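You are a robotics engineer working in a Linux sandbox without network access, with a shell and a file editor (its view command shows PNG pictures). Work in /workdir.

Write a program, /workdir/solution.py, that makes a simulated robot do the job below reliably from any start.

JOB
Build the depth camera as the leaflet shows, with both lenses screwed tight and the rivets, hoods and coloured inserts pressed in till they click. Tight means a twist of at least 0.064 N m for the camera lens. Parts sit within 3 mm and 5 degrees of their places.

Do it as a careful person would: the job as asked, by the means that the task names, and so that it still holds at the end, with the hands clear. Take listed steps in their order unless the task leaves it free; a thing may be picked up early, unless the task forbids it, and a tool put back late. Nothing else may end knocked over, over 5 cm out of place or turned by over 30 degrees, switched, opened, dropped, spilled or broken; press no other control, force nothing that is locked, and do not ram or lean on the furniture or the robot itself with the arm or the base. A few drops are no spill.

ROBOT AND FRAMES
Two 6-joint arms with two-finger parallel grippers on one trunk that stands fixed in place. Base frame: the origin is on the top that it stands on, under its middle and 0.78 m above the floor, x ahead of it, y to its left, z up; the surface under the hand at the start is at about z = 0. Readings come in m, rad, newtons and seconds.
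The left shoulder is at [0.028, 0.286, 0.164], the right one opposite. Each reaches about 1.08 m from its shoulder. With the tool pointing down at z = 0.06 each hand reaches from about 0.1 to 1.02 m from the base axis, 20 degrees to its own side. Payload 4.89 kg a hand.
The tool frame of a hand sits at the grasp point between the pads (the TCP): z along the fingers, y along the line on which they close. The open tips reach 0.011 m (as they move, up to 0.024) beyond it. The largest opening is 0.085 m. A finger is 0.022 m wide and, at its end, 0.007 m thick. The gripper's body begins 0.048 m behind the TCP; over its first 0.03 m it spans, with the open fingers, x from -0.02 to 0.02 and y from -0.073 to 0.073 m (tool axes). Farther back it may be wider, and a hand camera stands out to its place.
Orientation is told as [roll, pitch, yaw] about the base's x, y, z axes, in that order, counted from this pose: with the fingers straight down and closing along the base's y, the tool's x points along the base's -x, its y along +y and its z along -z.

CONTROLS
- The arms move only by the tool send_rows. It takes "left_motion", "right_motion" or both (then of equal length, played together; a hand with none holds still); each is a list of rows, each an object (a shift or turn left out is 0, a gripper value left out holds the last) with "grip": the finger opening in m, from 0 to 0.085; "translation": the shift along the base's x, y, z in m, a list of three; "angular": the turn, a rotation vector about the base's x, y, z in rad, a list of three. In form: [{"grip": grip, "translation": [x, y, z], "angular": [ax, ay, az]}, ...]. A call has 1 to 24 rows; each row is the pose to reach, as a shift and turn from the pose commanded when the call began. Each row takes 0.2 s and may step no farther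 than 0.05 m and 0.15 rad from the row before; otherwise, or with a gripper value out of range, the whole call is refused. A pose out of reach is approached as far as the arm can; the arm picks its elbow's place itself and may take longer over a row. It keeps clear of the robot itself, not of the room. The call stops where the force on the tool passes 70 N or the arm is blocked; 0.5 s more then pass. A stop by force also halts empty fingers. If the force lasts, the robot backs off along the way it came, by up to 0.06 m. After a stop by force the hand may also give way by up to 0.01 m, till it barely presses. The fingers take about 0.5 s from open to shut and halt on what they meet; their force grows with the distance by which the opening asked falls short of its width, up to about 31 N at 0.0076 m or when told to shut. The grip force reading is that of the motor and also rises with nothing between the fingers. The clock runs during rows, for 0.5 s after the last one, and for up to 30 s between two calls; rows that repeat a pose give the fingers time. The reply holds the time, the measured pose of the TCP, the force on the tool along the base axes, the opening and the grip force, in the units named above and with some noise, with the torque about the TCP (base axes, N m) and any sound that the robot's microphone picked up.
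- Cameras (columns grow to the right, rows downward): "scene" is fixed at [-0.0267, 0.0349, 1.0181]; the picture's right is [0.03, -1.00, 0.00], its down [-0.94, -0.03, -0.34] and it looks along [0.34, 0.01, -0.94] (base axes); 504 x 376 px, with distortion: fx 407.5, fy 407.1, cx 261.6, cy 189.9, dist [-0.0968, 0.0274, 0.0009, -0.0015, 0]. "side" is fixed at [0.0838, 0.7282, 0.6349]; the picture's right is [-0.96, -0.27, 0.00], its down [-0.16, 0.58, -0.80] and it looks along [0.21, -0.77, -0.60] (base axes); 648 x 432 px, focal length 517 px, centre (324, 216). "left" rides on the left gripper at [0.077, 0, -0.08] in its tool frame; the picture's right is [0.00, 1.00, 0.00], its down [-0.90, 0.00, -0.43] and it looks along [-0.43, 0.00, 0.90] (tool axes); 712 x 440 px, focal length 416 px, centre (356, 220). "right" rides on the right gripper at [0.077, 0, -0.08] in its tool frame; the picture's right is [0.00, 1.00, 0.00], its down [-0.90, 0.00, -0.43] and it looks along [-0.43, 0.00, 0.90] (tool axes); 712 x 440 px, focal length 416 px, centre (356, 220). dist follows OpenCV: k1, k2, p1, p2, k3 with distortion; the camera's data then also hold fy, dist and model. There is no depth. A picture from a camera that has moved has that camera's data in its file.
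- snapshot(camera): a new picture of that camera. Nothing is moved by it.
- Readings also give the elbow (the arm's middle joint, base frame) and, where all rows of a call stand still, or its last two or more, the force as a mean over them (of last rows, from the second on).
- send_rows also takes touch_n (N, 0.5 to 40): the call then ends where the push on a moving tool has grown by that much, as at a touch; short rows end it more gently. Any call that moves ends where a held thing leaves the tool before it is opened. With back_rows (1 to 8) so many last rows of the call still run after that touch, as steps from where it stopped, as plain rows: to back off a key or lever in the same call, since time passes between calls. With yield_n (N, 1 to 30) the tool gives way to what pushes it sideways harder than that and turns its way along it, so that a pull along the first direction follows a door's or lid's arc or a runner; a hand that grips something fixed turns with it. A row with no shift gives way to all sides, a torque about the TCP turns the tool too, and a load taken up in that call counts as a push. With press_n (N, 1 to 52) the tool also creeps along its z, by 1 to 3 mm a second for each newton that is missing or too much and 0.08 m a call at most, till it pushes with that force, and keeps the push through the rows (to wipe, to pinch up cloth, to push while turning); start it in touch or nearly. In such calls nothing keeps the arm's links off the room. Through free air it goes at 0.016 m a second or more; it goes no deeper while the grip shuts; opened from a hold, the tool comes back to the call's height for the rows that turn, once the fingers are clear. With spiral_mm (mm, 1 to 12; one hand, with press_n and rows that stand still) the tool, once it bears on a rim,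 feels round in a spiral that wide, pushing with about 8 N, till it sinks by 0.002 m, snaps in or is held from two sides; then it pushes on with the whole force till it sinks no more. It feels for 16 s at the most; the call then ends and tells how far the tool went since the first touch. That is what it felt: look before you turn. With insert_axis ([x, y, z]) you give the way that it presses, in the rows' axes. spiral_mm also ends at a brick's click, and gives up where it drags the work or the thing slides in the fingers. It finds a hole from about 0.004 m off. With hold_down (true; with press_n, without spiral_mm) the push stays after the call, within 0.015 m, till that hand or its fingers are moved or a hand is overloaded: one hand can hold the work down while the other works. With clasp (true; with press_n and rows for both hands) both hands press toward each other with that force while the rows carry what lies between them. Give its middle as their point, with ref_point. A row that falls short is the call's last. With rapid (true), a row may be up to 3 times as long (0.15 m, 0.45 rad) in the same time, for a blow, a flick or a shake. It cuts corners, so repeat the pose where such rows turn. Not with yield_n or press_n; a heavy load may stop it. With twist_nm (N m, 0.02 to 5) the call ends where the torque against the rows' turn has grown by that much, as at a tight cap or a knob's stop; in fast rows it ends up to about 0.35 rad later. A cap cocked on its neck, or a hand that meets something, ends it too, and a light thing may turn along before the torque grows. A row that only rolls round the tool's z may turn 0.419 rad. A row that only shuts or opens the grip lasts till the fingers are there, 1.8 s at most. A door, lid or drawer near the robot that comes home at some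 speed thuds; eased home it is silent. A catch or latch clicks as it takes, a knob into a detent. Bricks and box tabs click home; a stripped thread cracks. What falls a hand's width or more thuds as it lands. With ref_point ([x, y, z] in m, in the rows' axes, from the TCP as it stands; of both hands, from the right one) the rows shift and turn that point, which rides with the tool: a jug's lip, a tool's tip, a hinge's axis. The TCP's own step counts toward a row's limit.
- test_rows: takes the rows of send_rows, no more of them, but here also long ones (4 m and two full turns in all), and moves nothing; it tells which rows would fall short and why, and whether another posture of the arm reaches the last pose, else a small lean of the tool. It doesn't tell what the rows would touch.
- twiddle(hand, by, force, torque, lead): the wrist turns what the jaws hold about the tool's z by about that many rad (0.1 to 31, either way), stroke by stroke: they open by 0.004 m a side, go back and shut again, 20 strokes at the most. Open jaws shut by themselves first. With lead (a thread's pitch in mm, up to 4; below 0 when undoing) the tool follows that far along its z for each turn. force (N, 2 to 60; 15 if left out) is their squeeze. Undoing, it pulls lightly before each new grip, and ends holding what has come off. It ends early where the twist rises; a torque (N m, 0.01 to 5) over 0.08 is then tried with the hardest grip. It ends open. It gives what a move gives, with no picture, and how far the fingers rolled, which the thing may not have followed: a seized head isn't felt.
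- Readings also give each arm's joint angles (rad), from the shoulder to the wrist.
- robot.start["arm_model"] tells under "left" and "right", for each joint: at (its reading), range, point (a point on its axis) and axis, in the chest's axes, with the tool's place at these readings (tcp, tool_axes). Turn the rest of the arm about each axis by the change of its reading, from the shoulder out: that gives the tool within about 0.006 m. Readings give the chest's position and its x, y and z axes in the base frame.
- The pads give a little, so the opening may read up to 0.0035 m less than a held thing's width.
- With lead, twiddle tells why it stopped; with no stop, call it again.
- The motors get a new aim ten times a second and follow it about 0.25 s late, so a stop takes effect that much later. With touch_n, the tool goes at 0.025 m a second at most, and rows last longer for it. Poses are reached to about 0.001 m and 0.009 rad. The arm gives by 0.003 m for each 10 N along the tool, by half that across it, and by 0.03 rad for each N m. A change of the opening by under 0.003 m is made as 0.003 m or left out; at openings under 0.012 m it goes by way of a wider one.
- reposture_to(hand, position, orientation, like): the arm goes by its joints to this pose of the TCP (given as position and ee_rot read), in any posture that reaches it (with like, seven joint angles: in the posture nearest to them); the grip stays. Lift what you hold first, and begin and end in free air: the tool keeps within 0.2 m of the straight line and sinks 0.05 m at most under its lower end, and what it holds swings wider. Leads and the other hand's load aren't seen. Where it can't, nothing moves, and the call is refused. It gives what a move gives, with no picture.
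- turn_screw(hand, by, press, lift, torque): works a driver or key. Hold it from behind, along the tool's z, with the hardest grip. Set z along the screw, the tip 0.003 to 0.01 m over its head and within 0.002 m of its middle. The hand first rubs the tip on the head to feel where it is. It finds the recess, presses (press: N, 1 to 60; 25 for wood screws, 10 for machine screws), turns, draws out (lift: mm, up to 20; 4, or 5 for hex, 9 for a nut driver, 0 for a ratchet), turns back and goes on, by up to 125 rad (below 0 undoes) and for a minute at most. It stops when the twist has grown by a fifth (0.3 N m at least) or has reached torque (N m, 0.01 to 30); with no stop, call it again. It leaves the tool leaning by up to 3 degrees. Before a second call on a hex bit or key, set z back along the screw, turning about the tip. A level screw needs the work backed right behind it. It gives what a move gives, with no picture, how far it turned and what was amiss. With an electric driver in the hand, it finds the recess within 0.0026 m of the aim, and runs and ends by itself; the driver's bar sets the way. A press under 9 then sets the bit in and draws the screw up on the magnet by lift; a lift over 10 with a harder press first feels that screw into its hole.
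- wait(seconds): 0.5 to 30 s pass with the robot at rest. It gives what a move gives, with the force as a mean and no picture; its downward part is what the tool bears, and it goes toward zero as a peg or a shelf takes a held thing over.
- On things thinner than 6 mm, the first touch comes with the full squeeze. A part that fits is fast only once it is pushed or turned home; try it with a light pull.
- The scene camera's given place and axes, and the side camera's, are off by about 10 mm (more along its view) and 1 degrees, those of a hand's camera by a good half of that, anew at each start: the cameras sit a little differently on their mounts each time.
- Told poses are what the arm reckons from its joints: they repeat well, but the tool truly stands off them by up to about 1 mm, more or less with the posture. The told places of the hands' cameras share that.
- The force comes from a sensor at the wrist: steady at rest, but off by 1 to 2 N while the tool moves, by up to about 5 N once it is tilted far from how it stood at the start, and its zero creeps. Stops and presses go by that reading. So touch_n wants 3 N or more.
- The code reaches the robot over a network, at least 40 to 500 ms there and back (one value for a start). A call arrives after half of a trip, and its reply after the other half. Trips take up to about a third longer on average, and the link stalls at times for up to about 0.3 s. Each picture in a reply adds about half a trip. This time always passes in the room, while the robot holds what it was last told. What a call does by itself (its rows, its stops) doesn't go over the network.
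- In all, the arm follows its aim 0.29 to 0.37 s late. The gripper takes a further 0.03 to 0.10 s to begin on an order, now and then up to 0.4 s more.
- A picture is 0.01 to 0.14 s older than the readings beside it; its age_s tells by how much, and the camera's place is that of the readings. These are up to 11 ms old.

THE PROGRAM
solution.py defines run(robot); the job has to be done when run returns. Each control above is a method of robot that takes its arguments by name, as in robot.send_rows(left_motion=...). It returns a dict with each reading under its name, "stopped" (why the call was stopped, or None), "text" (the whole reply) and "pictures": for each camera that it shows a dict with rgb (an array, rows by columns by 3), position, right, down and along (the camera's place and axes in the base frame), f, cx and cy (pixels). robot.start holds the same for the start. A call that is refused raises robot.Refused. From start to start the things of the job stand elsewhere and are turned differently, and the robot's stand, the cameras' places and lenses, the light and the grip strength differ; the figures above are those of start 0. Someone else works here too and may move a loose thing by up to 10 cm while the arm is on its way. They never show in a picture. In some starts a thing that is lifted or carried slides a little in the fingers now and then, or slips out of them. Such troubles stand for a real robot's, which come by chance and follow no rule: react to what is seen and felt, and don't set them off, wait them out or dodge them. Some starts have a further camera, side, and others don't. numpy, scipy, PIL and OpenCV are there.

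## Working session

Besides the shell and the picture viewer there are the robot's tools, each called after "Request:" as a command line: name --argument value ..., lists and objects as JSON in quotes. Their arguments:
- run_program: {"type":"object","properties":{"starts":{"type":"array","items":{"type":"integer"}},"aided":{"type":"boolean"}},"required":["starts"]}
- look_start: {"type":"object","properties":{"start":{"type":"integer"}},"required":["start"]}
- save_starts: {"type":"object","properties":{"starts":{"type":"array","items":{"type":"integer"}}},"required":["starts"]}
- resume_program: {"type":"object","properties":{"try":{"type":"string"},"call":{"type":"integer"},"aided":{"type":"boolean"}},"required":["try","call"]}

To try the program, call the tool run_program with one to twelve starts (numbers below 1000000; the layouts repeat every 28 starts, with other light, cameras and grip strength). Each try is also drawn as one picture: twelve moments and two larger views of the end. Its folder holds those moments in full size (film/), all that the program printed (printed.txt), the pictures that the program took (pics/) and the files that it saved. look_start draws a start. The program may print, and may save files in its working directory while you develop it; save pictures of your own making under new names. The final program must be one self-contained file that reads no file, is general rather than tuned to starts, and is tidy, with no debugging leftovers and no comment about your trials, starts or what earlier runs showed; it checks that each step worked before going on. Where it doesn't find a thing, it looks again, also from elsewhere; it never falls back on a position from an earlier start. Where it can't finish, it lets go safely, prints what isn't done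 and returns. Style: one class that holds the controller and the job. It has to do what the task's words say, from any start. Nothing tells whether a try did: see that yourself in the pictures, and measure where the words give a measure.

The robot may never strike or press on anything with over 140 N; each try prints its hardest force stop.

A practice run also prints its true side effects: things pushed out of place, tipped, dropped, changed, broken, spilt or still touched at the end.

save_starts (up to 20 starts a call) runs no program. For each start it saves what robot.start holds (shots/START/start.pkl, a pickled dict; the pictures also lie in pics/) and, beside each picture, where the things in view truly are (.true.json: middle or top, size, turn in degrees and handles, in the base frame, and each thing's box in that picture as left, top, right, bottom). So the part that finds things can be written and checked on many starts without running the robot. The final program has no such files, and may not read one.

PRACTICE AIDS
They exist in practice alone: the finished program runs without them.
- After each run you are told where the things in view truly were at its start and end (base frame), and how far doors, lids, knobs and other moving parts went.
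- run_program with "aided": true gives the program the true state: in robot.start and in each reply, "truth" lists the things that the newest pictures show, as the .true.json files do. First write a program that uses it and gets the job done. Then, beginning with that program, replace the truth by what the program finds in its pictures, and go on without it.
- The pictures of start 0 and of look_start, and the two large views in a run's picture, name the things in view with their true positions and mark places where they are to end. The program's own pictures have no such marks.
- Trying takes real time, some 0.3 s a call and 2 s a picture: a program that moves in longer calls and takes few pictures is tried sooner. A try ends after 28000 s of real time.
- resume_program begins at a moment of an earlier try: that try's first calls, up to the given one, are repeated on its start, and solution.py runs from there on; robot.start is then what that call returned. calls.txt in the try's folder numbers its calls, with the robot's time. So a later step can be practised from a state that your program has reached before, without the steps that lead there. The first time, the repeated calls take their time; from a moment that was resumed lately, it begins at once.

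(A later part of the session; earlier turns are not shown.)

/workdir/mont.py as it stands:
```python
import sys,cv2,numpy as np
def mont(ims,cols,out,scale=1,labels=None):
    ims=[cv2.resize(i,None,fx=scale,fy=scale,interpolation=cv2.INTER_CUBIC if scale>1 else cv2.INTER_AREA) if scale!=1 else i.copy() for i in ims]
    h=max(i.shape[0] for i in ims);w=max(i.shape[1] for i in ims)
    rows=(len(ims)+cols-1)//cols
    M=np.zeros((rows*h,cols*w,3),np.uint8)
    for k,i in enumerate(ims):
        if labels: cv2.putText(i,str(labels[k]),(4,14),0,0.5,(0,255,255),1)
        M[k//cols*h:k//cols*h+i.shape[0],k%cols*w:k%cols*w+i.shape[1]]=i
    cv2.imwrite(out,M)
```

```bash
cd /workdir && cat src/m_class.py | sed -n 700,950p; cat src/z_run.py; cat xbase.py; cat build.py
```

```text
        self.glide(taker, target @ pose((0, 0, -0.018)), 0.008, grip=grip.width + 0.012)
        self.settle(taker, target, np.array([0, 0, 0.02]), target[:3, 2], 0.0004)
        ahead = (target[:3, 3] - self.tool(taker)[:3, 3]) @ target[:3, 2]
        self.glide(taker, self.aim[taker] @ pose((0, 0, ahead)), 0.003, touch_n=5)
        if np.linalg.norm(target[:3, 3] - self.tool(taker)[:3, 3]) > 0.0025:
            raise Setback("the fingers met each other while handing over the " + part.model.name)
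        given = Record(model=part.model, at=found.at)
        self.close_on(taker, given, grip.width)
        self.release(giver, 0.016)
        part.in_hand, part.width, part.ready, self.held[taker] = given.in_hand, given.width, True, part
        part.at = POINTING_DOWN @ part.in_hand
        self.back_off(giver, -0.05 * self.aim[giver][:3, 2])
        self.check_grip(taker)
        self.park(giver)

    # ------------------------------------------------------------ the steps

    def fetch(self, seat):
        """Gets a part for a seat into a hand, so held that it can be put in; tells the hand."""
        for _ in range(8):
            for hand, part in self.held.items():
                if part:
                    return hand
            parts = [part for part in self.parts if part.model is seat.model and not part.seat]
            missing = [part for part in parts if part.lost and (part.at is not None or all(one.lost for one in parts))]
            if missing:
                self.look_for(missing[0])
            part = max((part for part in parts if not part.lost), key=lambda part: part.flat + part.at[2, 2])
            draft = self.plan(part, seat) or self.clearing(part)
            if not draft:
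                self.drag(part)
                continue
            self.inspect(draft.hand, draft.part, draft.tool)
            grasp = self.plan(part, seat, [draft.hand]) if draft.part is part else self.to_move(draft.part, [draft.hand])
            if grasp:
                self.take(grasp)
                if grasp.purpose == "hand over":
                    self.hand_over(grasp.hand)
                elif grasp.purpose == "move":
                    self.set_down(grasp.hand, None if grasp.part is part else part)
        raise Setback("no good grip on the " + seat.model.name)

    def put_in(self, hand, seat):
        """Brings the held part into its seat and lets go of it."""
        part, model = self.held[hand], seat.model
        part.tries += 1
        self.park(other(hand))
        turn = self.seating(hand, part, part.in_hand, part.width, seat)
        if turn is None:
            part.tries = np.inf
            raise Setback("the %s cannot be put in as it is held" % model.name)

        def above(height):
            return shifted(self.place_of(seat) @ turn @ inverse(part.in_hand), height * UP)

        def gap():
            return self.tool(hand)[2, 3] - above(0)[2, 3]

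        entry, across = model.entry * MM, unit(above(0)[:3, 1] * [1, 1, 0])
        if model in LONG_PARTS:
            ways = [[shifted(above(entry + up), side * aside * across) for up in (0.055, 0.09, 0.14) for aside in (0.11, 0.085)]
                    for side in (-1, 1)]
        else:
            ways = [[shifted(above(entry + up), aside * across) for up in (0.035, 0.06, 0.09)] for aside in (-0.05, 0.05, 0)]
        views = self.look_from(hand, ways)
        self.sight_assembly(self.host(model), views)
        self.check_hold(hand, views)
        self.travel(hand, above(entry + 0.015))
        self.glide(hand, above(entry + 0.004), 0.004)
        self.settle(hand, above(0), part.in_hand[:3, 3])
        unloaded, seat.clicks = self.force(hand), self.clicks
        allowed = {BOARD: 0.005, LENS: 0.0055}.get(model, 0.0022)
        for force in (4, 8, 11):
            if gap() > allowed:
                self.lower(hand, gap() + 0.003, force)
        if gap() > allowed:
            self.command(hand, [{}] * 3, press_n=9, spiral_mm=3 + part.tries, insert_axis=[0, 0, -1])
            self.ease(hand, unloaded)
        self.check_grip(hand)
        if gap() > allowed:
            self.back_off(hand, (entry + 0.02 - gap()) * UP, 0.005)
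            raise Setback("the %s does not go in" % model.name)
        self.release(hand, 0.009)
        part.at, part.seat, seat.part = self.place_of(seat) @ turn, seat, part
        self.back_off(hand, (model.height + 0.02) * UP)

    def hand_for(self, seat):
        """The hand that is at a seat, or else the one on its side."""
        return min(HANDS, key=lambda hand: np.linalg.norm(self.aim[hand][:3, 3] - seat.part.at[:3, 3]))

    def confirm(self, seat, taps=2):
        """Makes sure by sight that a part sits in its seat; a long part that hangs at one end is pressed down there."""
        part, model, hand = seat.part, seat.model, self.hand_for(seat)
        self.park(other(hand))
        self.grip(hand, 0.085)
        middle = apply(part.at, model.middle)
        tool = self.aim[hand] if np.linalg.norm(self.aim[hand][:3, 3] - middle) < 0.2 else tool_down(middle)
        views = self.close_views(hand, tool, middle, max(0.16, 2.3 * model.radius))
        if model in LONG_PARTS:
            found = find_near(model, part.at, views, self.things(part), FREE)
            found = best_of(fit(model, found.at @ pose(turn=half * UP), views, (2, 1), self.things(part)) for half in (0, np.pi))
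            rises = apply(found.at, [[x, y, 0] for x in (-0.1, 0.1) for y in (-0.02, 0.02)])[:, 2] - MAT.height - seat.at[2, 3]
            in_line = angle_between(found.at[:3, 0], part.at[:3, 0]) < 0.1 and np.abs(found.at - part.at)[:2, 3].max() < 0.003
            seated = rises.max() < 0.0035 and (model is BACK or angle_between(found.at[:3, 0], part.at[:3, 0]) < 0.5)
            if in_line and taps and found.share > 0.5 and 0.0035 <= rises.max() < 0.018:
                end = 0.066 if rises[2:].max() > rises[:2].max() else -0.066
                self.press_on(hand, apply(found.at, [end, 0, model.pieces[model is BOARD][[2, 5]].sum()]), 0.0, [6], self.clicks)
                return self.confirm(seat, taps - 1)
        else:
            self.sight_assembly(self.host(), views)
            found = best_of(fit(model, shifted(part.at, up * UP), views, (4, 2, 1, 1), self.things(part), IN_SEAT)
                            for up in (0, 0.003, model.entry * MM))
            off = found.at[:3, 3] - part.at[:3, 3]
            seated = np.abs(off[:2]).max() < 0.0025 and off[2] < (0.0058 if model is LENS else 0.0022)
        if found.share < 0.4 or not seated:
            part.at, part.flat, part.seat, seat.part = found.at, False, None, None
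            raise Setback("the %s does not sit in its place" % model.name)
        if model in LONG_PARTS:
            self.move_assembly(part, levelled(model, found.at))

    def press_on(self, hand, point, opening, forces, clicks):
        """Presses on a point of the assembly with the fingertips, harder each time, till more than so many clicks are heard."""
        tools = [tool_down(point + tip_reach(opening) * UP, yaw) for yaw in np.arange(24) * np.pi / 12]
        costs = self.effort(hand, tools, opening, 0, self.obstacles(*self.assembly()))
        costs += [2 * abs(tool[:3, 1] @ self.host().at[:3, 0]) + np.linalg.norm(turn_between(self.aim[hand], tool)) for tool in tools]
        tool = tools[np.argmin(costs)]
        self.travel(hand, shifted(tool, 0.025 * UP), opening)
        self.glide(hand, shifted(tool, 0.005 * UP), 0.005)
        self.settle(hand, tool, np.zeros(3), tolerance=0.0005)
        if self.nudge(hand, -0.009 * UP, 0.001, touch_n=3):
            for force in forces:
                self.command(hand, [{}] * 8, press_n=force)
                if self.clicks > clicks:
                    break
        self.back_off(hand, 0.06 * UP)

    def press_home(self, seat):
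        """Presses a part in till it clicks."""
        part, model = seat.part, seat.model
        self.press_on(self.hand_for(seat), apply(part.at, model.height * UP), 0.026 if model is HOOD else 0.0, (18, 34, 50, 52), seat.clicks)
        if self.clicks == seat.clicks:
            raise Setback("the %s does not click" % model.name)
        part.at = shifted(part.at, -MM * UP)

    def twist(self, hand, readings=1):
        """The torque about the vertical, as the mean of the last reading and of further ones at rest."""
        moments = [self.reading[hand + "_moment"][2]]
        for _ in range(readings - 1):
            self.reading = self.robot.wait(seconds=0.5)
            moments.append(self.reading[hand + "_moment"][2])
        return np.mean(moments)

    def screw_home(self, seat):
        """Turns a lens clockwise, stroke by stroke, till it is tight."""
        hand, axis = self.hand_for(seat), self.place_of(seat)[:3, 3]
        height = axis[2] + LENS.tips * MM + tip_reach(LENS.size[1])
        yaws = np.arange(-80, 81) * TURN_STEP
        tools = [tool_down((*axis[:2], height), -yaw) for yaw in yaws]
        rolls = np.abs(joints_for(hand, tools)[:, 5] - joints_for(hand, tools[80])[0, 0])
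        room = self.reachable(hand, tools, LENS.size[1], LENS.size[1] + 0.01, self.obstacles(*self.assembly())) > 0.01
        strokes = [(start, count) for count in (23, 18, 12) for start in range(len(tools) - count)
                   if room[start:start + count + 1].all() and np.abs(np.diff(rolls[start:start + count + 1])).max() < 0.3]
        if not strokes:
            raise Setback("no room to turn the camera lens")
        start, count = min(strokes, key=lambda stroke: rolls[stroke[0]:stroke[0] + stroke[1] + 1].max() - stroke[1])
        self.travel(hand, shifted(tools[start], 0.03 * UP), LENS.size[1] + 0.012)
        rise, snug, tight = 0.003, False, False
        for _ in range(700 // count):
            target = shifted(tools[start], rise * UP)
            self.aim[hand] = self.tool(hand)
            self.glide(hand, target, 0.006)
            self.settle(hand, target, np.zeros(3), tolerance=0.0004)
            untwisted, unloaded = self.twist(hand, 4 if snug else 1), self.force(hand)
            self.grip(hand, 0)
            if abs(self.opening(hand) - LENS.size[1]) > 0.004:
                raise Setback("the camera lens is not between the fingers")
            if snug:
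                twists = []
                while snug and not tight and len(twists) < 25:
                    self.command(hand, [{"angular": [0, 0, -0.04]}] * 2, press_n=5)
                    twists.append(self.twist(hand) - untwisted)
                    tight = len(twists) > 1 and min(twists[-2:]) > TIGHT
                    snug = len(twists) < 4 or np.mean(twists[-4:]) > 0.045
            else:
                rows = [{"angular": [0, 0, -TURN_STEP * min(k + 1, count)]} for k in range(count + 1)]
                snug = self.command(hand, rows, press_n=5, twist_nm=0.055) or self.twist(hand) - untwisted > 0.06
            self.ease(hand, unloaded)
            self.grip(hand, LENS.size[1] + 0.01)
            if tight:
                return self.back_off(hand, 0.05 * UP)
            rise = max(0.0, rise - np.linalg.norm(turn_between(target, self.tool(hand))) / (2 * np.pi) * MM)
        raise Setback("the camera lens does not get tight")

    def fill(self, seat):
        """Does one step of the leaflet, or what is left of it."""
        for host in [part for part in self.assembly() if part.lost]:
            self.look_for(host)
        if not seat.part:
            hand = self.fetch(seat)
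            if seat.model is BACK:
                part = self.held[hand]
                self.set_down(hand)
                part.seat, seat.part = seat, part
            else:
                self.put_in(hand, seat)
        self.confirm(seat)
        if seat.model in (*INSERTS, HOOD):
            self.press_home(seat)
        elif seat.model is LENS:
            self.screw_home(seat)
        seat.done = True

    def recover(self, keep=True):
        """Frees the hands after a setback. With keep, a part that is still held well stays in its hand."""
        for hand in sorted(HANDS, key=lambda hand: bool(self.held[hand])):
            part = self.held[hand]
            if part and not (keep and part.ready and part.tries < 2):
                self.set_down(hand)
            elif not part and np.abs(self.joints(hand) - PARKED).max() > 0.3:
                self.grip(hand, self.opening(hand) + 0.01)
                self.back_off(hand, -0.05 * self.aim[hand][:3, 2])

    def persist(self, action, tries):
        """Tries an action till it comes off; tells whether it did."""
        for attempt in range(tries):
            try:
                if attempt:
                    self.recover()
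                action()
                return True
            except Setback as setback:
                print("Setback:", setback)
        return False

    def build(self):
        for hand in HANDS:
            self.withdraw(hand)
        if self.persist(self.prepare, 3):
            all(self.persist(lambda: self.fill(seat), 10) for seat in self.seats)
        if not all(seat.done for seat in self.seats):
            self.persist(lambda: self.recover(keep=False), 3)
        for hand in HANDS:
            self.persist(lambda: self.park(hand), 2)
        left = [seat.model.name for seat in self.seats if not seat.done]
        print("Not done: " + ", ".join(left) if left else "The depth camera is built.")


def run(robot):
    CameraBuilder(robot).build()
import pickle,time,os,traceback
np.set_printoptions(precision=1,suppress=True,linewidth=200)
MODELS={m.name:m for m,_,_ in STEPS}
def show(at): return '%s z%s yaw%.1f'%(at[:3,3]*1e3,np.round(at[:3,2],3).tolist(),np.degrees(np.arctan2(at[1,0],at[0,0])))
class Counter:
    def __init__(s,r,n=0): s.r=r;s.n=n;s.start={**r.start,'pictures':{h:r.start.get('pictures',{}).get(h,dict(f=416.,cx=356.,cy=220.)) for h in HANDS}};s.Refused=r.Refused;s.truth=[]
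    def __getattr__(s,k):
        def f(*a,**kw):
            out=getattr(s.r,k)(*a,**kw);s.n+=1
            if k=='snapshot': s.truth=out.get('truth',[])
            return out
        return f
class Pk(pickle.Pickler):
    def persistent_id(s,o): return o.name if isinstance(o,Record) and hasattr(o,'pieces') and hasattr(o,'name') else ('R' if o is Record else None)
class Un(pickle.Unpickler):
    def persistent_load(s,k): return Record if k=='R' else MODELS[k]
LOG=[];DEVTRIES=4
def log(*a):
    with open('log.txt','a') as f: print(*a,file=f)
_fit=fit
def fit(*a,**k):
    f=_fit(*a,**k);LOG.append(f);del LOG[:-8];return f
class Dev(CameraBuilder):
    def persist(s,action,tries):
        return super().persist(action,min(tries,DEVTRIES))
    shots=[];tag='';t0=0
    def L(s,*a): log('%d %.0f'%(s.robot.n,s.reading['t']),*a)
    def look(s,hand):
        v=super().look(hand);s.shots.append(dict(hand=hand,rgb=v.rgb,camera=v.camera,blockers=v.blockers,tool=s.tool(hand),n=s.robot.n,tag=s.tag,cast=v.cast,truth=s.robot.truth,held={h:(p.model.name,p.in_hand,s.opening(h)) for h,p in s.held.items() if p}));return v
    def save(s): pickle.dump(s.shots,open('views.pkl','wb'))
    def checkpoint(s,tag):
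        d={k:v for k,v in vars(s).items() if k not in('robot','reading','shots') and not callable(v)}
        with open('state_%s.pkl'%tag,'wb') as f: Pk(f).dump((s.robot.n,d))
        s.L('== checkpoint',tag)
    def restore(s,path):
        s.robot.n,d=Un(open('/workdir/runs/'+path,'rb')).load();vars(s).update(d)
        for p in s.parts: vars(p).setdefault('searches',0)
    def err(s,model,at):
        c=apply(at,model.middle);T=[t for t in s.robot.truth if t['name']==model.name]
        if not T: return ''
        t=min(T,key=lambda t:np.linalg.norm(c-t['centre']));return 'err%s tilt %.0f/%d'%((c-t['centre'])*1e3,np.degrees(np.arccos(np.clip(at[2,2],-1,1))),t['tilt'])
    def command(s,hand,rows,**o):
        try: st=super().command(hand,rows,**o)
        except Setback as e: s.L('     DROP' if 'fingers' in str(e) else e,hand[0],s.tool(hand)[:3,3]*1e3,'rows',len(rows),str(s.reading['stopped'])[:22],'since grip %.1f'%(s.reading['t']-s.t0),s.reading.get('heard'));raise
        h=s.reading.get('heard')
        if st or h or 'press_n' in o: s.L('     cmd',hand[0],o,s.tool(hand)[:3,3]*1e3,'F',s.force(hand),'Mz',s.reading[hand+'_moment'][2],re.sub(r'stopped in row|.(left|right) hand.:|the commanded pose.*|the force on the tool changed by as much as was asked','',st or '')[:110],h or '')
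        return st
    def prepare(s):
        s.tag='prep';super().prepare();s.L('prepared, lost',[p.model.name for p in s.parts if p.lost])
    def fill(s,seat):
        k=s.seats.index(seat)
        if seat.done: return
        if not os.path.exists('state_%d.pkl'%k): s.checkpoint(k)
        try: super().fill(seat)
        except Setback as e: s.L('!! SETBACK',k,e);raise
    def inspect(s,hand,part,tool):
        s.tag='inspect';a=part.at
        try: super().inspect(hand,part,tool)
        finally: s.L('  inspect',hand[0],part.model.name,'flat' if part.flat else 'TILTED','share %.2f'%LOG[-1].share,'moved',(apply(part.at,part.model.middle)-apply(a,part.model.middle))*1e3,s.err(part.model,part.at))
    def take(s,g):
        s.tag='take';s.L('  take',g.purpose,g.hand[0],'cost %.1f lean %.2f open %.0f/%.0f'%(g.cost,np.arccos(-g.tool[2,2]),g.width*1e3,g.opening*1e3));super().take(g)
    def close_on(s,hand,part,width):
        try: super().close_on(hand,part,width)
        finally:
            s.t0=s.reading['t']
            if abs(s.opening(hand)-width)>0.0012: s.L('   closed %.1f for %.1f'%(s.opening(hand)*1e3,width*1e3))
    def check_hold(s,hand,views):
        p=s.held[hand];a=p.in_hand;m=p.model.middle;super().check_hold(hand,views)
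        s.L('   hold',(apply(p.in_hand,m)-apply(a,m))*1e3,'dip %.1f'%(turn_between(a,p.in_hand)[1]*57.3),'after',s.err(p.model,s.tool(hand)@p.in_hand))
    def sight_assembly(s,host,views):
        a=host.at
        try: super().sight_assembly(host,views)
        finally: s.L('   host',host.model.name[-5:],len(views),'shares',[round(float(f.share),2) for f in LOG[-3 if host.model is BACK else -2:]],'moved',(host.at[:3,3]-a[:3,3])*1e3,s.err(host.model,host.at))
    def put_in(s,hand,seat):
        s.tag='put';p=s.held[hand];rel=s.release
        def r(h,play): s.L('   release at',(inverse(s.place_of(seat))@s.tool(h)@p.in_hand)[:3,3]*1e3,'F',s.force(h));rel(h,play)
        s.release=r
        try: super().put_in(hand,seat)
        finally: del s.release
    def twist(s,h,n=1):
        t=super().twist(h,n)
        if n>1: s.L('   untwisted Mz u%.3f'%t)
        return t
    def confirm(s,seat,*a):
        s.tag='confirm';p=seat.part
        try: super().confirm(seat,*a)
        finally:
            if seat.model in LONG_PARTS:
                f=max(LOG[-2:],key=lambda f:f.merit);s.L('   confirm share %.2f/%.2f'%(f.share,min(g.share for g in LOG[-2:])),show(f.at),s.err(seat.model,f.at))
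            else:
                f=max(LOG[-3:],key=lambda f:f.merit);s.L('   confirm share %.2f'%f.share,(inverse(s.place_of(seat))@f.at)[:3,3]*1e3,s.err(seat.model,s.place_of(seat)))
    def hand_over(s,g): s.tag='over';s.L('  hand over');super().hand_over(g)
    def drag(s,p): s.L('  drag',p.model.name,show(p.at));super().drag(p);s.L('  dragged',show(p.at))
    def set_down(s,h,*a):
        p=s.held[h];super().set_down(h,*a);s.L('  set down',p.model.name,show(p.at))
    def look_for(s,p):
        s.save()
        s.tag='search';s.L('  look for',p.model.name);super().look_for(p);s.L('  found',show(p.at),s.err(p.model,p.at),'lost',[q.model.name for q in s.parts if q.lost])
    def calibrate(s,hand,board):
        r=super().calibrate(hand,board);m=inverse(CAMERA_MOUNT)@s.mount[hand];s.L('  mount',hand[0],m[:3,3]*1e3,turn_between(pose(),m)*57.3,'share %.2f'%LOG[-1].share,s.err(BOARD,r[1]));return r
    def screw_home(s,seat):
        super().screw_home(seat);s.L('  screwed')
def run(robot):
    b=Dev(Counter(robot))
    try:
        if RESUME:
            b.restore(RESUME);b.withdraw=lambda h:None;b.prepare=lambda:None
        if 'hook' in globals(): hook(b)
        b.build()
    except Exception: print(traceback.format_exc()[-900:])
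    finally: b.save();print('calls',b.robot.n,'t',b.reading['t'],'cpu %.0f'%time.process_time())
import glob,sys
src=''.join(open(f).read() for f in sorted(glob.glob('/workdir/src/[a-y]_*.py')))
if len(sys.argv)>1: src+='\n\n'+''.join(open('/workdir/'+f).read()+'\n' for f in sys.argv[1:])
else: src+=open('/workdir/src/z_run.py').read()
open('/workdir/solution.py','w').write(src);compile(src,'s','exec');print(len(src.splitlines()),'lines')
```

Request:
run_program --starts '[17,8,1,4,12,14,15,19]' --aided true

```text
start 17: the program ran to its end; ended at 760 s after 425 calls; force stops 0; side effects: none; picture: runs/037_start17/film.png
truly, at the start (base frame, m): camera back middle [0.219, -0.053, 0.026], turned -62.0 degrees; circuit board middle [0.432, 0.102, 0.018], turned -90.0 degrees; image sensor middle [0.269, 0.247, 0.015], turned -77.0 degrees; image sensor middle [0.336, 0.195, 0.015], turned 161.0 degrees; dot projector middle [0.415, 0.335, 0.009], turned -6.0 degrees; heat sink middle [0.202, 0.269, 0.011], turned -172.0 degrees; camera cover middle [0.444, -0.164, 0.023], turned 90.0 degrees; push rivet middle [0.309, -0.342, 0.014], turned -64.0 degrees; camera lens middle [0.371, -0.128, 0.021], turned -163.0 degrees; lens hood middle [0.34, 0.245, 0.023], turned -159.0 degrees; push rivet middle [0.349, -0.077, 0.014], turned -42.0 degrees; camera lens middle [0.361, -0.248, 0.021], turned -114.0 degrees; lens hood middle [0.213, -0.214, 0.023], turned 21.0 degrees; projector window middle [0.382, 0.11, 0.014], turned 19.0 degrees; status lens middle [0.306, -0.217, 0.012], turned 110.0 degrees; letter r middle [0.641, -0.304, 0.072], turned -101.0 degrees
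truly, at the end (base frame, m): camera back middle [0.26, -0.052, 0.027], turned 90.0 degrees; circuit board middle [0.259, -0.052, 0.031], turned 90.0 degrees; image sensor middle [0.258, -0.104, 0.039], turned 0.0 degrees; image sensor middle [0.259, 0.0, 0.039], turned 0.0 degrees; dot projector middle [0.258, -0.068, 0.039], turned -34.0 degrees; heat sink middle [0.343, 0.002, 0.015], turned 0.0 degrees; camera cover middle [0.444, -0.164, 0.023], turned 90.0 degrees; push rivet middle [0.309, -0.342, 0.014], turned -64.0 degrees; camera lens middle [0.371, -0.128, 0.021], turned -163.0 degrees; lens hood middle [0.384, 0.195, 0.023], turned 179.0 degrees; push rivet middle [0.349, -0.077, 0.014], turned -42.0 degrees; camera lens middle [0.361, -0.248, 0.021], turned -114.0 degrees; lens hood middle [0.213, -0.214, 0.023], turned 21.0 degrees; projector window middle [0.382, 0.11, 0.014], turned 19.0 degrees; status lens middle [0.306, -0.217, 0.012], turned 110.0 degrees
Setback: the fingers met something on their way to the dot projector
Setback: the heat sink does not sit in its place
Setback: the heat sink does not sit in its place
Setback: the heat sink does not sit in its place
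Setback: the heat sink does not go in
Not done: heat sink, camera cover, push rivet, push rivet, projector window, status lens, camera lens, camera lens, lens hood, lens hood
calls 425 t 760.1 cpu 159

start 8: the program ran to its end; ended at 1447 s after 812 calls; force stops 0; side effects: none; picture: runs/037_start8/film.png
truly, at the start (base frame, m): camera back middle [0.156, -0.091, 0.025], turned 24.0 degrees; circuit board middle [0.382, 0.052, 0.018], turned -90.0 degrees; image sensor middle [0.169, 0.234, 0.015], turned -99.0 degrees; image sensor middle [0.324, -0.106, 0.015], turned -161.0 degrees; dot projector middle [0.243, 0.056, 0.015], turned -156.0 degrees; heat sink middle [0.289, 0.092, 0.015], turned -74.0 degrees; camera cover middle [0.382, -0.193, 0.023], turned -90.0 degrees; push rivet middle [0.373, -0.065, 0.019], turned 162.0 degrees; camera lens middle [0.32, -0.279, 0.021], turned 112.0 degrees; lens hood middle [0.194, 0.144, 0.023], turned 39.0 degrees; push rivet middle [0.219, -0.395, 0.019], turned -37.0 degrees; camera lens middle [0.209, -0.229, 0.021], turned 155.0 degrees; lens hood middle [0.377, -0.379, 0.023], turned -169.0 degrees; projector window middle [0.401, 0.222, 0.014], turned 58.0 degrees; status lens middle [0.25, -0.346, 0.012], turned 68.0 degrees; camera leaflet middle [0.525, 0.125, 0.133], turned -90.0 degrees
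truly, at the end (base frame, m): camera back middle [0.202, -0.084, 0.027], turned 88.0 degrees; circuit board middle [0.202, -0.085, 0.031], turned 88.0 degrees; image sensor middle [0.204, -0.033, 0.039], turned -1.0 degrees; image sensor middle [0.201, -0.137, 0.039], turned -91.0 degrees; dot projector middle [0.202, -0.101, 0.039], turned 112.0 degrees; heat sink middle [0.203, -0.069, 0.039], turned 88.0 degrees; camera cover middle [0.202, -0.084, 0.041], turned 88.0 degrees; push rivet middle [0.2, -0.17, 0.053], turned -169.0 degrees; camera lens middle [0.204, -0.032, 0.065], turned 21.0 degrees; lens hood middle [0.2, -0.136, 0.07], turned -53.0 degrees; push rivet middle [0.204, 0.002, 0.053], turned 36.0 degrees; camera lens middle [0.2, -0.136, 0.065], turned -118.0 degrees; lens hood middle [0.204, -0.032, 0.07], turned -88.0 degrees; projector window middle [0.202, -0.1, 0.057], turned 146.0 degrees; status lens middle [0.203, -0.068, 0.057], turned 24.0 degrees
The depth camera is built.
calls 812 t 1447.1 cpu 144

start 1: the program ran to its end; ended at 1267 s after 668 calls; force stops 0; side effects: none; picture: runs/037_start1/film.png
truly, at the start (base frame, m): camera back middle [0.154, 0.029, 0.026], turned -112.0 degrees; circuit board middle [0.382, 0.002, 0.018], turned -90.0 degrees; image sensor middle [0.392, 0.129, 0.015], turned 160.0 degrees; image sensor middle [0.297, 0.008, 0.015], turned -114.0 degrees; dot projector middle [0.163, -0.1, 0.015], turned 82.0 degrees; heat sink middle [0.3, -0.085, 0.015], turned 61.0 degrees; camera cover middle [0.384, -0.21, 0.023], turned 91.0 degrees; push rivet middle [0.187, -0.259, 0.019], turned -17.0 degrees; camera lens middle [0.171, -0.323, 0.021], turned -63.0 degrees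; lens hood middle [0.291, 0.194, 0.023], turned 88.0 degrees; push rivet middle [0.121, -0.173, 0.008], turned 31.0 degrees; camera lens middle [0.398, -0.353, 0.021], turned 75.0 degrees; lens hood middle [0.423, -0.449, 0.02], turned -96.0 degrees; projector window middle [0.179, 0.207, 0.014], turned 142.0 degrees; camera leaflet middle [0.525, 0.075, 0.133], turned -90.0 degrees; letter r middle [0.591, -0.404, 0.072], turned -101.0 degrees
truly, at the end (base frame, m): camera back middle [0.203, 0.046, 0.027], turned -90.0 degrees; circuit board middle [0.203, 0.046, 0.031], turned -90.0 degrees; image sensor middle [0.203, -0.006, 0.039], turned -90.0 degrees; image sensor middle [0.202, 0.098, 0.039], turned -180.0 degrees; dot projector middle [0.202, 0.062, 0.039], turned 172.0 degrees; heat sink middle [0.203, 0.03, 0.039], turned -90.0 degrees; camera cover middle [0.202, 0.046, 0.041], turned -90.0 degrees; push rivet middle [0.203, -0.04, 0.053], turned 16.0 degrees; camera lens middle [0.171, -0.323, 0.021], turned -63.0 degrees; lens hood middle [0.292, 0.194, 0.023], turned 88.0 degrees; push rivet middle [0.202, 0.132, 0.053], turned -84.0 degrees; camera lens middle [0.202, 0.098, 0.065], turned -18.0 degrees; lens hood middle [0.423, -0.449, 0.02], turned -97.0 degrees; projector window middle [0.202, 0.062, 0.057], turned 52.0 degrees; status lens middle [0.202, 0.03, 0.057], turned 175.0 degrees
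Setback: the circuit board is not in the fingers
Setback: no clear way for the left hand
Setback: no clear way for the left hand
Setback: no clear way for the left hand
Setback: no clear way for the left hand
Setback: no clear way for the left hand
Not done: camera lens, lens hood, lens hood
calls 668 t 1267.1 cpu 155

start 4: the program ran to its end; ended at 1941 s after 888 calls; force stops 0; side effects: none; picture: runs/037_start4/film.png
truly, at the start (base frame, m): camera back middle [0.282, -0.018, 0.027], turned -90.0 degrees; circuit board middle [0.432, 0.102, 0.018], turned -90.0 degrees; image sensor middle [0.24, 0.119, 0.015], turned -84.0 degrees; image sensor middle [0.375, 0.015, 0.015], turned -38.0 degrees; dot projector middle [0.336, -0.08, 0.015], turned -91.0 degrees; heat sink middle [0.321, 0.13, 0.015], turned 134.0 degrees; camera cover middle [0.435, -0.259, 0.023], turned 120.0 degrees; push rivet middle [0.39, -0.07, 0.019], turned 39.0 degrees; camera lens middle [0.216, -0.217, 0.021], turned -117.0 degrees; lens hood middle [0.322, 0.258, 0.023], turned -155.0 degrees; push rivet middle [0.236, -0.055, 0.019], turned 59.0 degrees; camera lens middle [0.32, -0.347, 0.021], turned 142.0 degrees; lens hood middle [0.297, -0.156, 0.023], turned 129.0 degrees; projector window middle [0.364, 0.326, 0.009], turned -178.0 degrees; status lens middle [0.324, -0.224, 0.012], turned 65.0 degrees; camera leaflet middle [0.575, 0.175, 0.133], turned -90.0 degrees
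truly, at the end (base frame, m): camera back middle [0.283, -0.005, 0.027], turned -90.0 degrees; circuit board middle [0.283, -0.005, 0.031], turned -90.0 degrees; image sensor middle [0.283, 0.047, 0.039], turned 90.0 degrees; image sensor middle [0.283, -0.057, 0.039], turned 90.0 degrees; dot projector middle [0.284, 0.011, 0.039], turned 0.0 degrees; heat sink middle [0.283, -0.021, 0.039], turned 90.0 degrees; camera cover middle [0.283, -0.005, 0.041], turned -90.0 degrees; push rivet middle [0.283, 0.081, 0.053], turned -40.0 degrees; camera lens middle [0.283, 0.047, 0.065], turned -29.0 degrees; lens hood middle [0.283, -0.057, 0.07], turned -65.0 degrees; push rivet middle [0.283, -0.091, 0.053], turned 122.0 degrees; camera lens middle [0.283, -0.057, 0.065], turned 55.0 degrees; lens hood middle [0.283, 0.047, 0.07], turned -140.0 degrees; projector window middle [0.283, 0.011, 0.057], turned -165.0 degrees; status lens middle [0.283, -0.021, 0.057], turned 39.0 degrees
Setback: the push rivet is not where it was
Setback: the projector window is not where it was
The depth camera is built.
calls 888 t 1940.9 cpu 165

start 12: the program ran to its end; ended at 1391 s after 611 calls; force stops 0; side effects: none; picture: runs/037_start12/film.png
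truly, at the start (base frame, m): camera back middle [0.263, -0.145, 0.027], turned -87.0 degrees; circuit board middle [0.406, -0.017, 0.018], turned -87.0 degrees; image sensor middle [0.248, -0.315, 0.015], turned 69.0 degrees; image sensor middle [0.298, 0.135, 0.015], turned 92.0 degrees; dot projector middle [0.271, -0.009, 0.015], turned -97.0 degrees; heat sink middle [0.331, -0.038, 0.015], turned -125.0 degrees; camera cover middle [0.349, -0.184, 0.023], turned -87.0 degrees; push rivet middle [0.454, -0.455, 0.019], turned 13.0 degrees; camera lens middle [0.207, -0.382, 0.021], turned -174.0 degrees; lens hood middle [0.237, 0.143, 0.023], turned -24.0 degrees; push rivet middle [0.386, -0.475, 0.008], turned -104.0 degrees; camera lens middle [0.446, -0.309, 0.021], turned 15.0 degrees; lens hood middle [0.433, -0.225, 0.023], turned 87.0 degrees; projector window middle [0.349, 0.221, 0.008], turned 43.0 degrees; status lens middle [0.284, -0.397, 0.012], turned 25.0 degrees; camera leaflet middle [0.575, 0.075, 0.133], turned -90.0 degrees
truly, at the end (base frame, m): camera back middle [0.232, -0.161, 0.027], turned 91.0 degrees; circuit board middle [0.232, -0.161, 0.031], turned 91.0 degrees; image sensor middle [0.232, -0.214, 0.039], turned 91.0 degrees; image sensor middle [0.231, -0.109, 0.039], turned 1.0 degrees; dot projector middle [0.232, -0.177, 0.039], turned 174.0 degrees; heat sink middle [0.232, -0.145, 0.039], turned 91.0 degrees; camera cover middle [0.232, -0.161, 0.041], turned 91.0 degrees; push rivet middle [0.231, -0.075, 0.053], turned -162.0 degrees; camera lens middle [0.208, -0.382, 0.021], turned -174.0 degrees; lens hood middle [0.237, 0.142, 0.023], turned -24.0 degrees; push rivet middle [0.234, -0.247, 0.053], turned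 178.0 degrees; camera lens middle [0.446, -0.31, 0.021], turned 15.0 degrees; lens hood middle [0.433, -0.225, 0.023], turned 87.0 degrees; projector window middle [0.233, -0.177, 0.057], turned -43.0 degrees; status lens middle [0.285, -0.397, 0.012], turned 26.0 degrees
Setback: the status lens is nowhere to be seen
Setback: the status lens is nowhere to be seen
Setback: the status lens is nowhere to be seen
Setback: the status lens is nowhere to be seen
Not done: status lens, camera lens, camera lens, lens hood, lens hood
calls 611 t 1391.0 cpu 922

start 14: the program ran to its end; ended at 1628 s after 809 calls; force stops 0; side effects: none; picture: runs/037_start14/film.png
truly, at the start (base frame, m): camera back middle [0.219, 0.031, 0.026], turned 60.0 degrees; circuit board middle [0.432, 0.152, 0.018], turned -90.0 degrees; image sensor middle [0.342, 0.056, 0.015], turned -83.0 degrees; image sensor middle [0.227, 0.303, 0.015], turned -147.0 degrees; dot projector middle [0.328, 0.353, 0.015], turned 114.0 degrees; heat sink middle [0.329, 0.234, 0.015], turned 14.0 degrees; camera cover middle [0.417, -0.108, 0.023], turned 73.0 degrees; push rivet middle [0.431, -0.259, 0.014], turned -106.0 degrees; camera lens middle [0.328, 0.01, 0.021], turned -16.0 degrees; lens hood middle [0.255, 0.221, 0.023], turned -121.0 degrees; push rivet middle [0.311, -0.145, 0.014], turned 174.0 degrees; camera lens middle [0.228, -0.257, 0.021], turned -12.0 degrees; lens hood middle [0.312, -0.221, 0.023], turned -94.0 degrees; projector window middle [0.356, 0.131, 0.014], turned 120.0 degrees; status lens middle [0.283, -0.306, 0.006], turned 14.0 degrees; camera leaflet middle [0.575, 0.225, 0.133], turned -90.0 degrees
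truly, at the end (base frame, m): camera back middle [0.25, 0.047, 0.027], turned 88.0 degrees; circuit board middle [0.25, 0.047, 0.031], turned 88.0 degrees; image sensor middle [0.251, 0.099, 0.039], turned 88.0 degrees; image sensor middle [0.248, -0.005, 0.039], turned -92.0 degrees; dot projector middle [0.249, 0.031, 0.039], turned -158.0 degrees; heat sink middle [0.25, 0.063, 0.039], turned 88.0 degrees; camera cover middle [0.251, 0.047, 0.041], turned 88.0 degrees; push rivet middle [0.253, 0.133, 0.053], turned 29.0 degrees; camera lens middle [0.252, 0.099, 0.065], turned 74.0 degrees; lens hood middle [0.252, 0.099, 0.07], turned -33.0 degrees; push rivet middle [0.247, -0.039, 0.053], turned -23.0 degrees; camera lens middle [0.249, -0.005, 0.065], turned 83.0 degrees; lens hood middle [0.249, -0.005, 0.07], turned -6.0 degrees; projector window middle [0.25, 0.031, 0.057], turned -153.0 degrees; status lens middle [0.251, 0.063, 0.057], turned 40.0 degrees
The depth camera is built.
calls 809 t 1628.2 cpu 177

start 15: the program ran to its end; ended at 1599 s after 877 calls; force stops 0; side effects: none; picture: runs/037_start15/film.png
truly, at the start (base frame, m): camera back middle [0.192, -0.083, 0.026], turned -172.0 degrees; circuit board middle [0.382, 0.002, 0.018], turned -90.0 degrees; image sensor middle [0.331, -0.084, 0.015], turned 58.0 degrees; image sensor middle [0.243, 0.138, 0.015], turned 163.0 degrees; dot projector middle [0.215, -0.219, 0.015], turned -85.0 degrees; heat sink middle [0.341, 0.156, 0.015], turned -26.0 degrees; camera cover middle [0.382, -0.243, 0.023], turned -90.0 degrees; push rivet middle [0.187, -0.36, 0.019], turned -29.0 degrees; camera lens middle [0.264, -0.24, 0.021], turned 21.0 degrees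; lens hood middle [0.314, 0.015, 0.023], turned 1.0 degrees; push rivet middle [0.327, -0.286, 0.019], turned -7.0 degrees; camera lens middle [0.204, -0.283, 0.021], turned 44.0 degrees; lens hood middle [0.287, -0.162, 0.023], turned 113.0 degrees; projector window middle [0.219, 0.045, 0.014], turned -37.0 degrees; status lens middle [0.245, -0.405, 0.012], turned -12.0 degrees; camera leaflet middle [0.525, 0.075, 0.133], turned -90.0 degrees
truly, at the end (base frame, m): camera back middle [0.214, -0.084, 0.027], turned 89.0 degrees; circuit board middle [0.214, -0.084, 0.031], turned 90.0 degrees; image sensor middle [0.214, -0.032, 0.039], turned 0.0 degrees; image sensor middle [0.213, -0.136, 0.039], turned 89.0 degrees; dot projector middle [0.213, -0.099, 0.039], turned 5.0 degrees; heat sink middle [0.214, -0.068, 0.039], turned -90.0 degrees; camera cover middle [0.214, -0.084, 0.041], turned 89.0 degrees; push rivet middle [0.213, -0.17, 0.053], turned -152.0 degrees; camera lens middle [0.215, -0.032, 0.065], turned 110.0 degrees; lens hood middle [0.215, -0.032, 0.07], turned 90.0 degrees; push rivet middle [0.215, 0.002, 0.053], turned 6.0 degrees; camera lens middle [0.213, -0.136, 0.065], turned 88.0 degrees; lens hood middle [0.213, -0.136, 0.07], turned -159.0 degrees; projector window middle [0.214, -0.1, 0.057], turned -126.0 degrees; status lens middle [0.214, -0.068, 0.057], turned -170.0 degrees
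Setback: the projector window is not in the fingers
The depth camera is built.
calls 877 t 1598.5 cpu 150

start 19: the program ran to its end; ended at 1603 s after 871 calls; force stops 0; side effects: none; picture: runs/037_start19/film.png
truly, at the start (base frame, m): camera back middle [0.282, 0.032, 0.027], turned -90.0 degrees; circuit board middle [0.432, 0.152, 0.018], turned -90.0 degrees; image sensor middle [0.217, 0.37, 0.013], turned 90.0 degrees; image sensor middle [0.226, 0.155, 0.015], turned 165.0 degrees; dot projector middle [0.372, 0.121, 0.015], turned -55.0 degrees; heat sink middle [0.216, -0.015, 0.015], turned -133.0 degrees; camera cover middle [0.432, -0.093, 0.023], turned -90.0 degrees; push rivet middle [0.457, -0.224, 0.019], turned 86.0 degrees; camera lens middle [0.307, -0.269, 0.021], turned -149.0 degrees; lens hood middle [0.28, 0.17, 0.023], turned -120.0 degrees; push rivet middle [0.342, -0.133, 0.019], turned -167.0 degrees; camera lens middle [0.18, -0.309, 0.014], turned 110.0 degrees; lens hood middle [0.364, -0.31, 0.021], turned 3.0 degrees; projector window middle [0.223, 0.047, 0.014], turned 135.0 degrees; status lens middle [0.296, -0.184, 0.012], turned 156.0 degrees; camera leaflet middle [0.575, 0.225, 0.133], turned -90.0 degrees
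truly, at the end (base frame, m): camera back middle [0.302, 0.016, 0.027], turned 89.0 degrees; circuit board middle [0.302, 0.016, 0.031], turned 89.0 degrees; image sensor middle [0.304, 0.068, 0.039], turned 179.0 degrees; image sensor middle [0.302, -0.036, 0.039], turned -91.0 degrees; dot projector middle [0.302, -0.001, 0.039], turned 34.0 degrees; heat sink middle [0.303, 0.032, 0.039], turned -91.0 degrees; camera cover middle [0.302, 0.017, 0.041], turned 89.0 degrees; push rivet middle [0.3, -0.07, 0.053], turned 93.0 degrees; camera lens middle [0.301, -0.035, 0.065], turned -58.0 degrees; lens hood middle [0.301, -0.035, 0.07], turned -32.0 degrees; push rivet middle [0.304, 0.102, 0.053], turned -14.0 degrees; camera lens middle [0.304, 0.069, 0.065], turned -29.0 degrees; lens hood middle [0.304, 0.069, 0.07], turned 89.0 degrees; projector window middle [0.302, 0.001, 0.057], turned -137.0 degrees; status lens middle [0.303, 0.033, 0.057], turned 25.0 degrees
Setback: the push rivet is not where it was
The depth camera is built.
calls 871 t 1602.7 cpu 166
```

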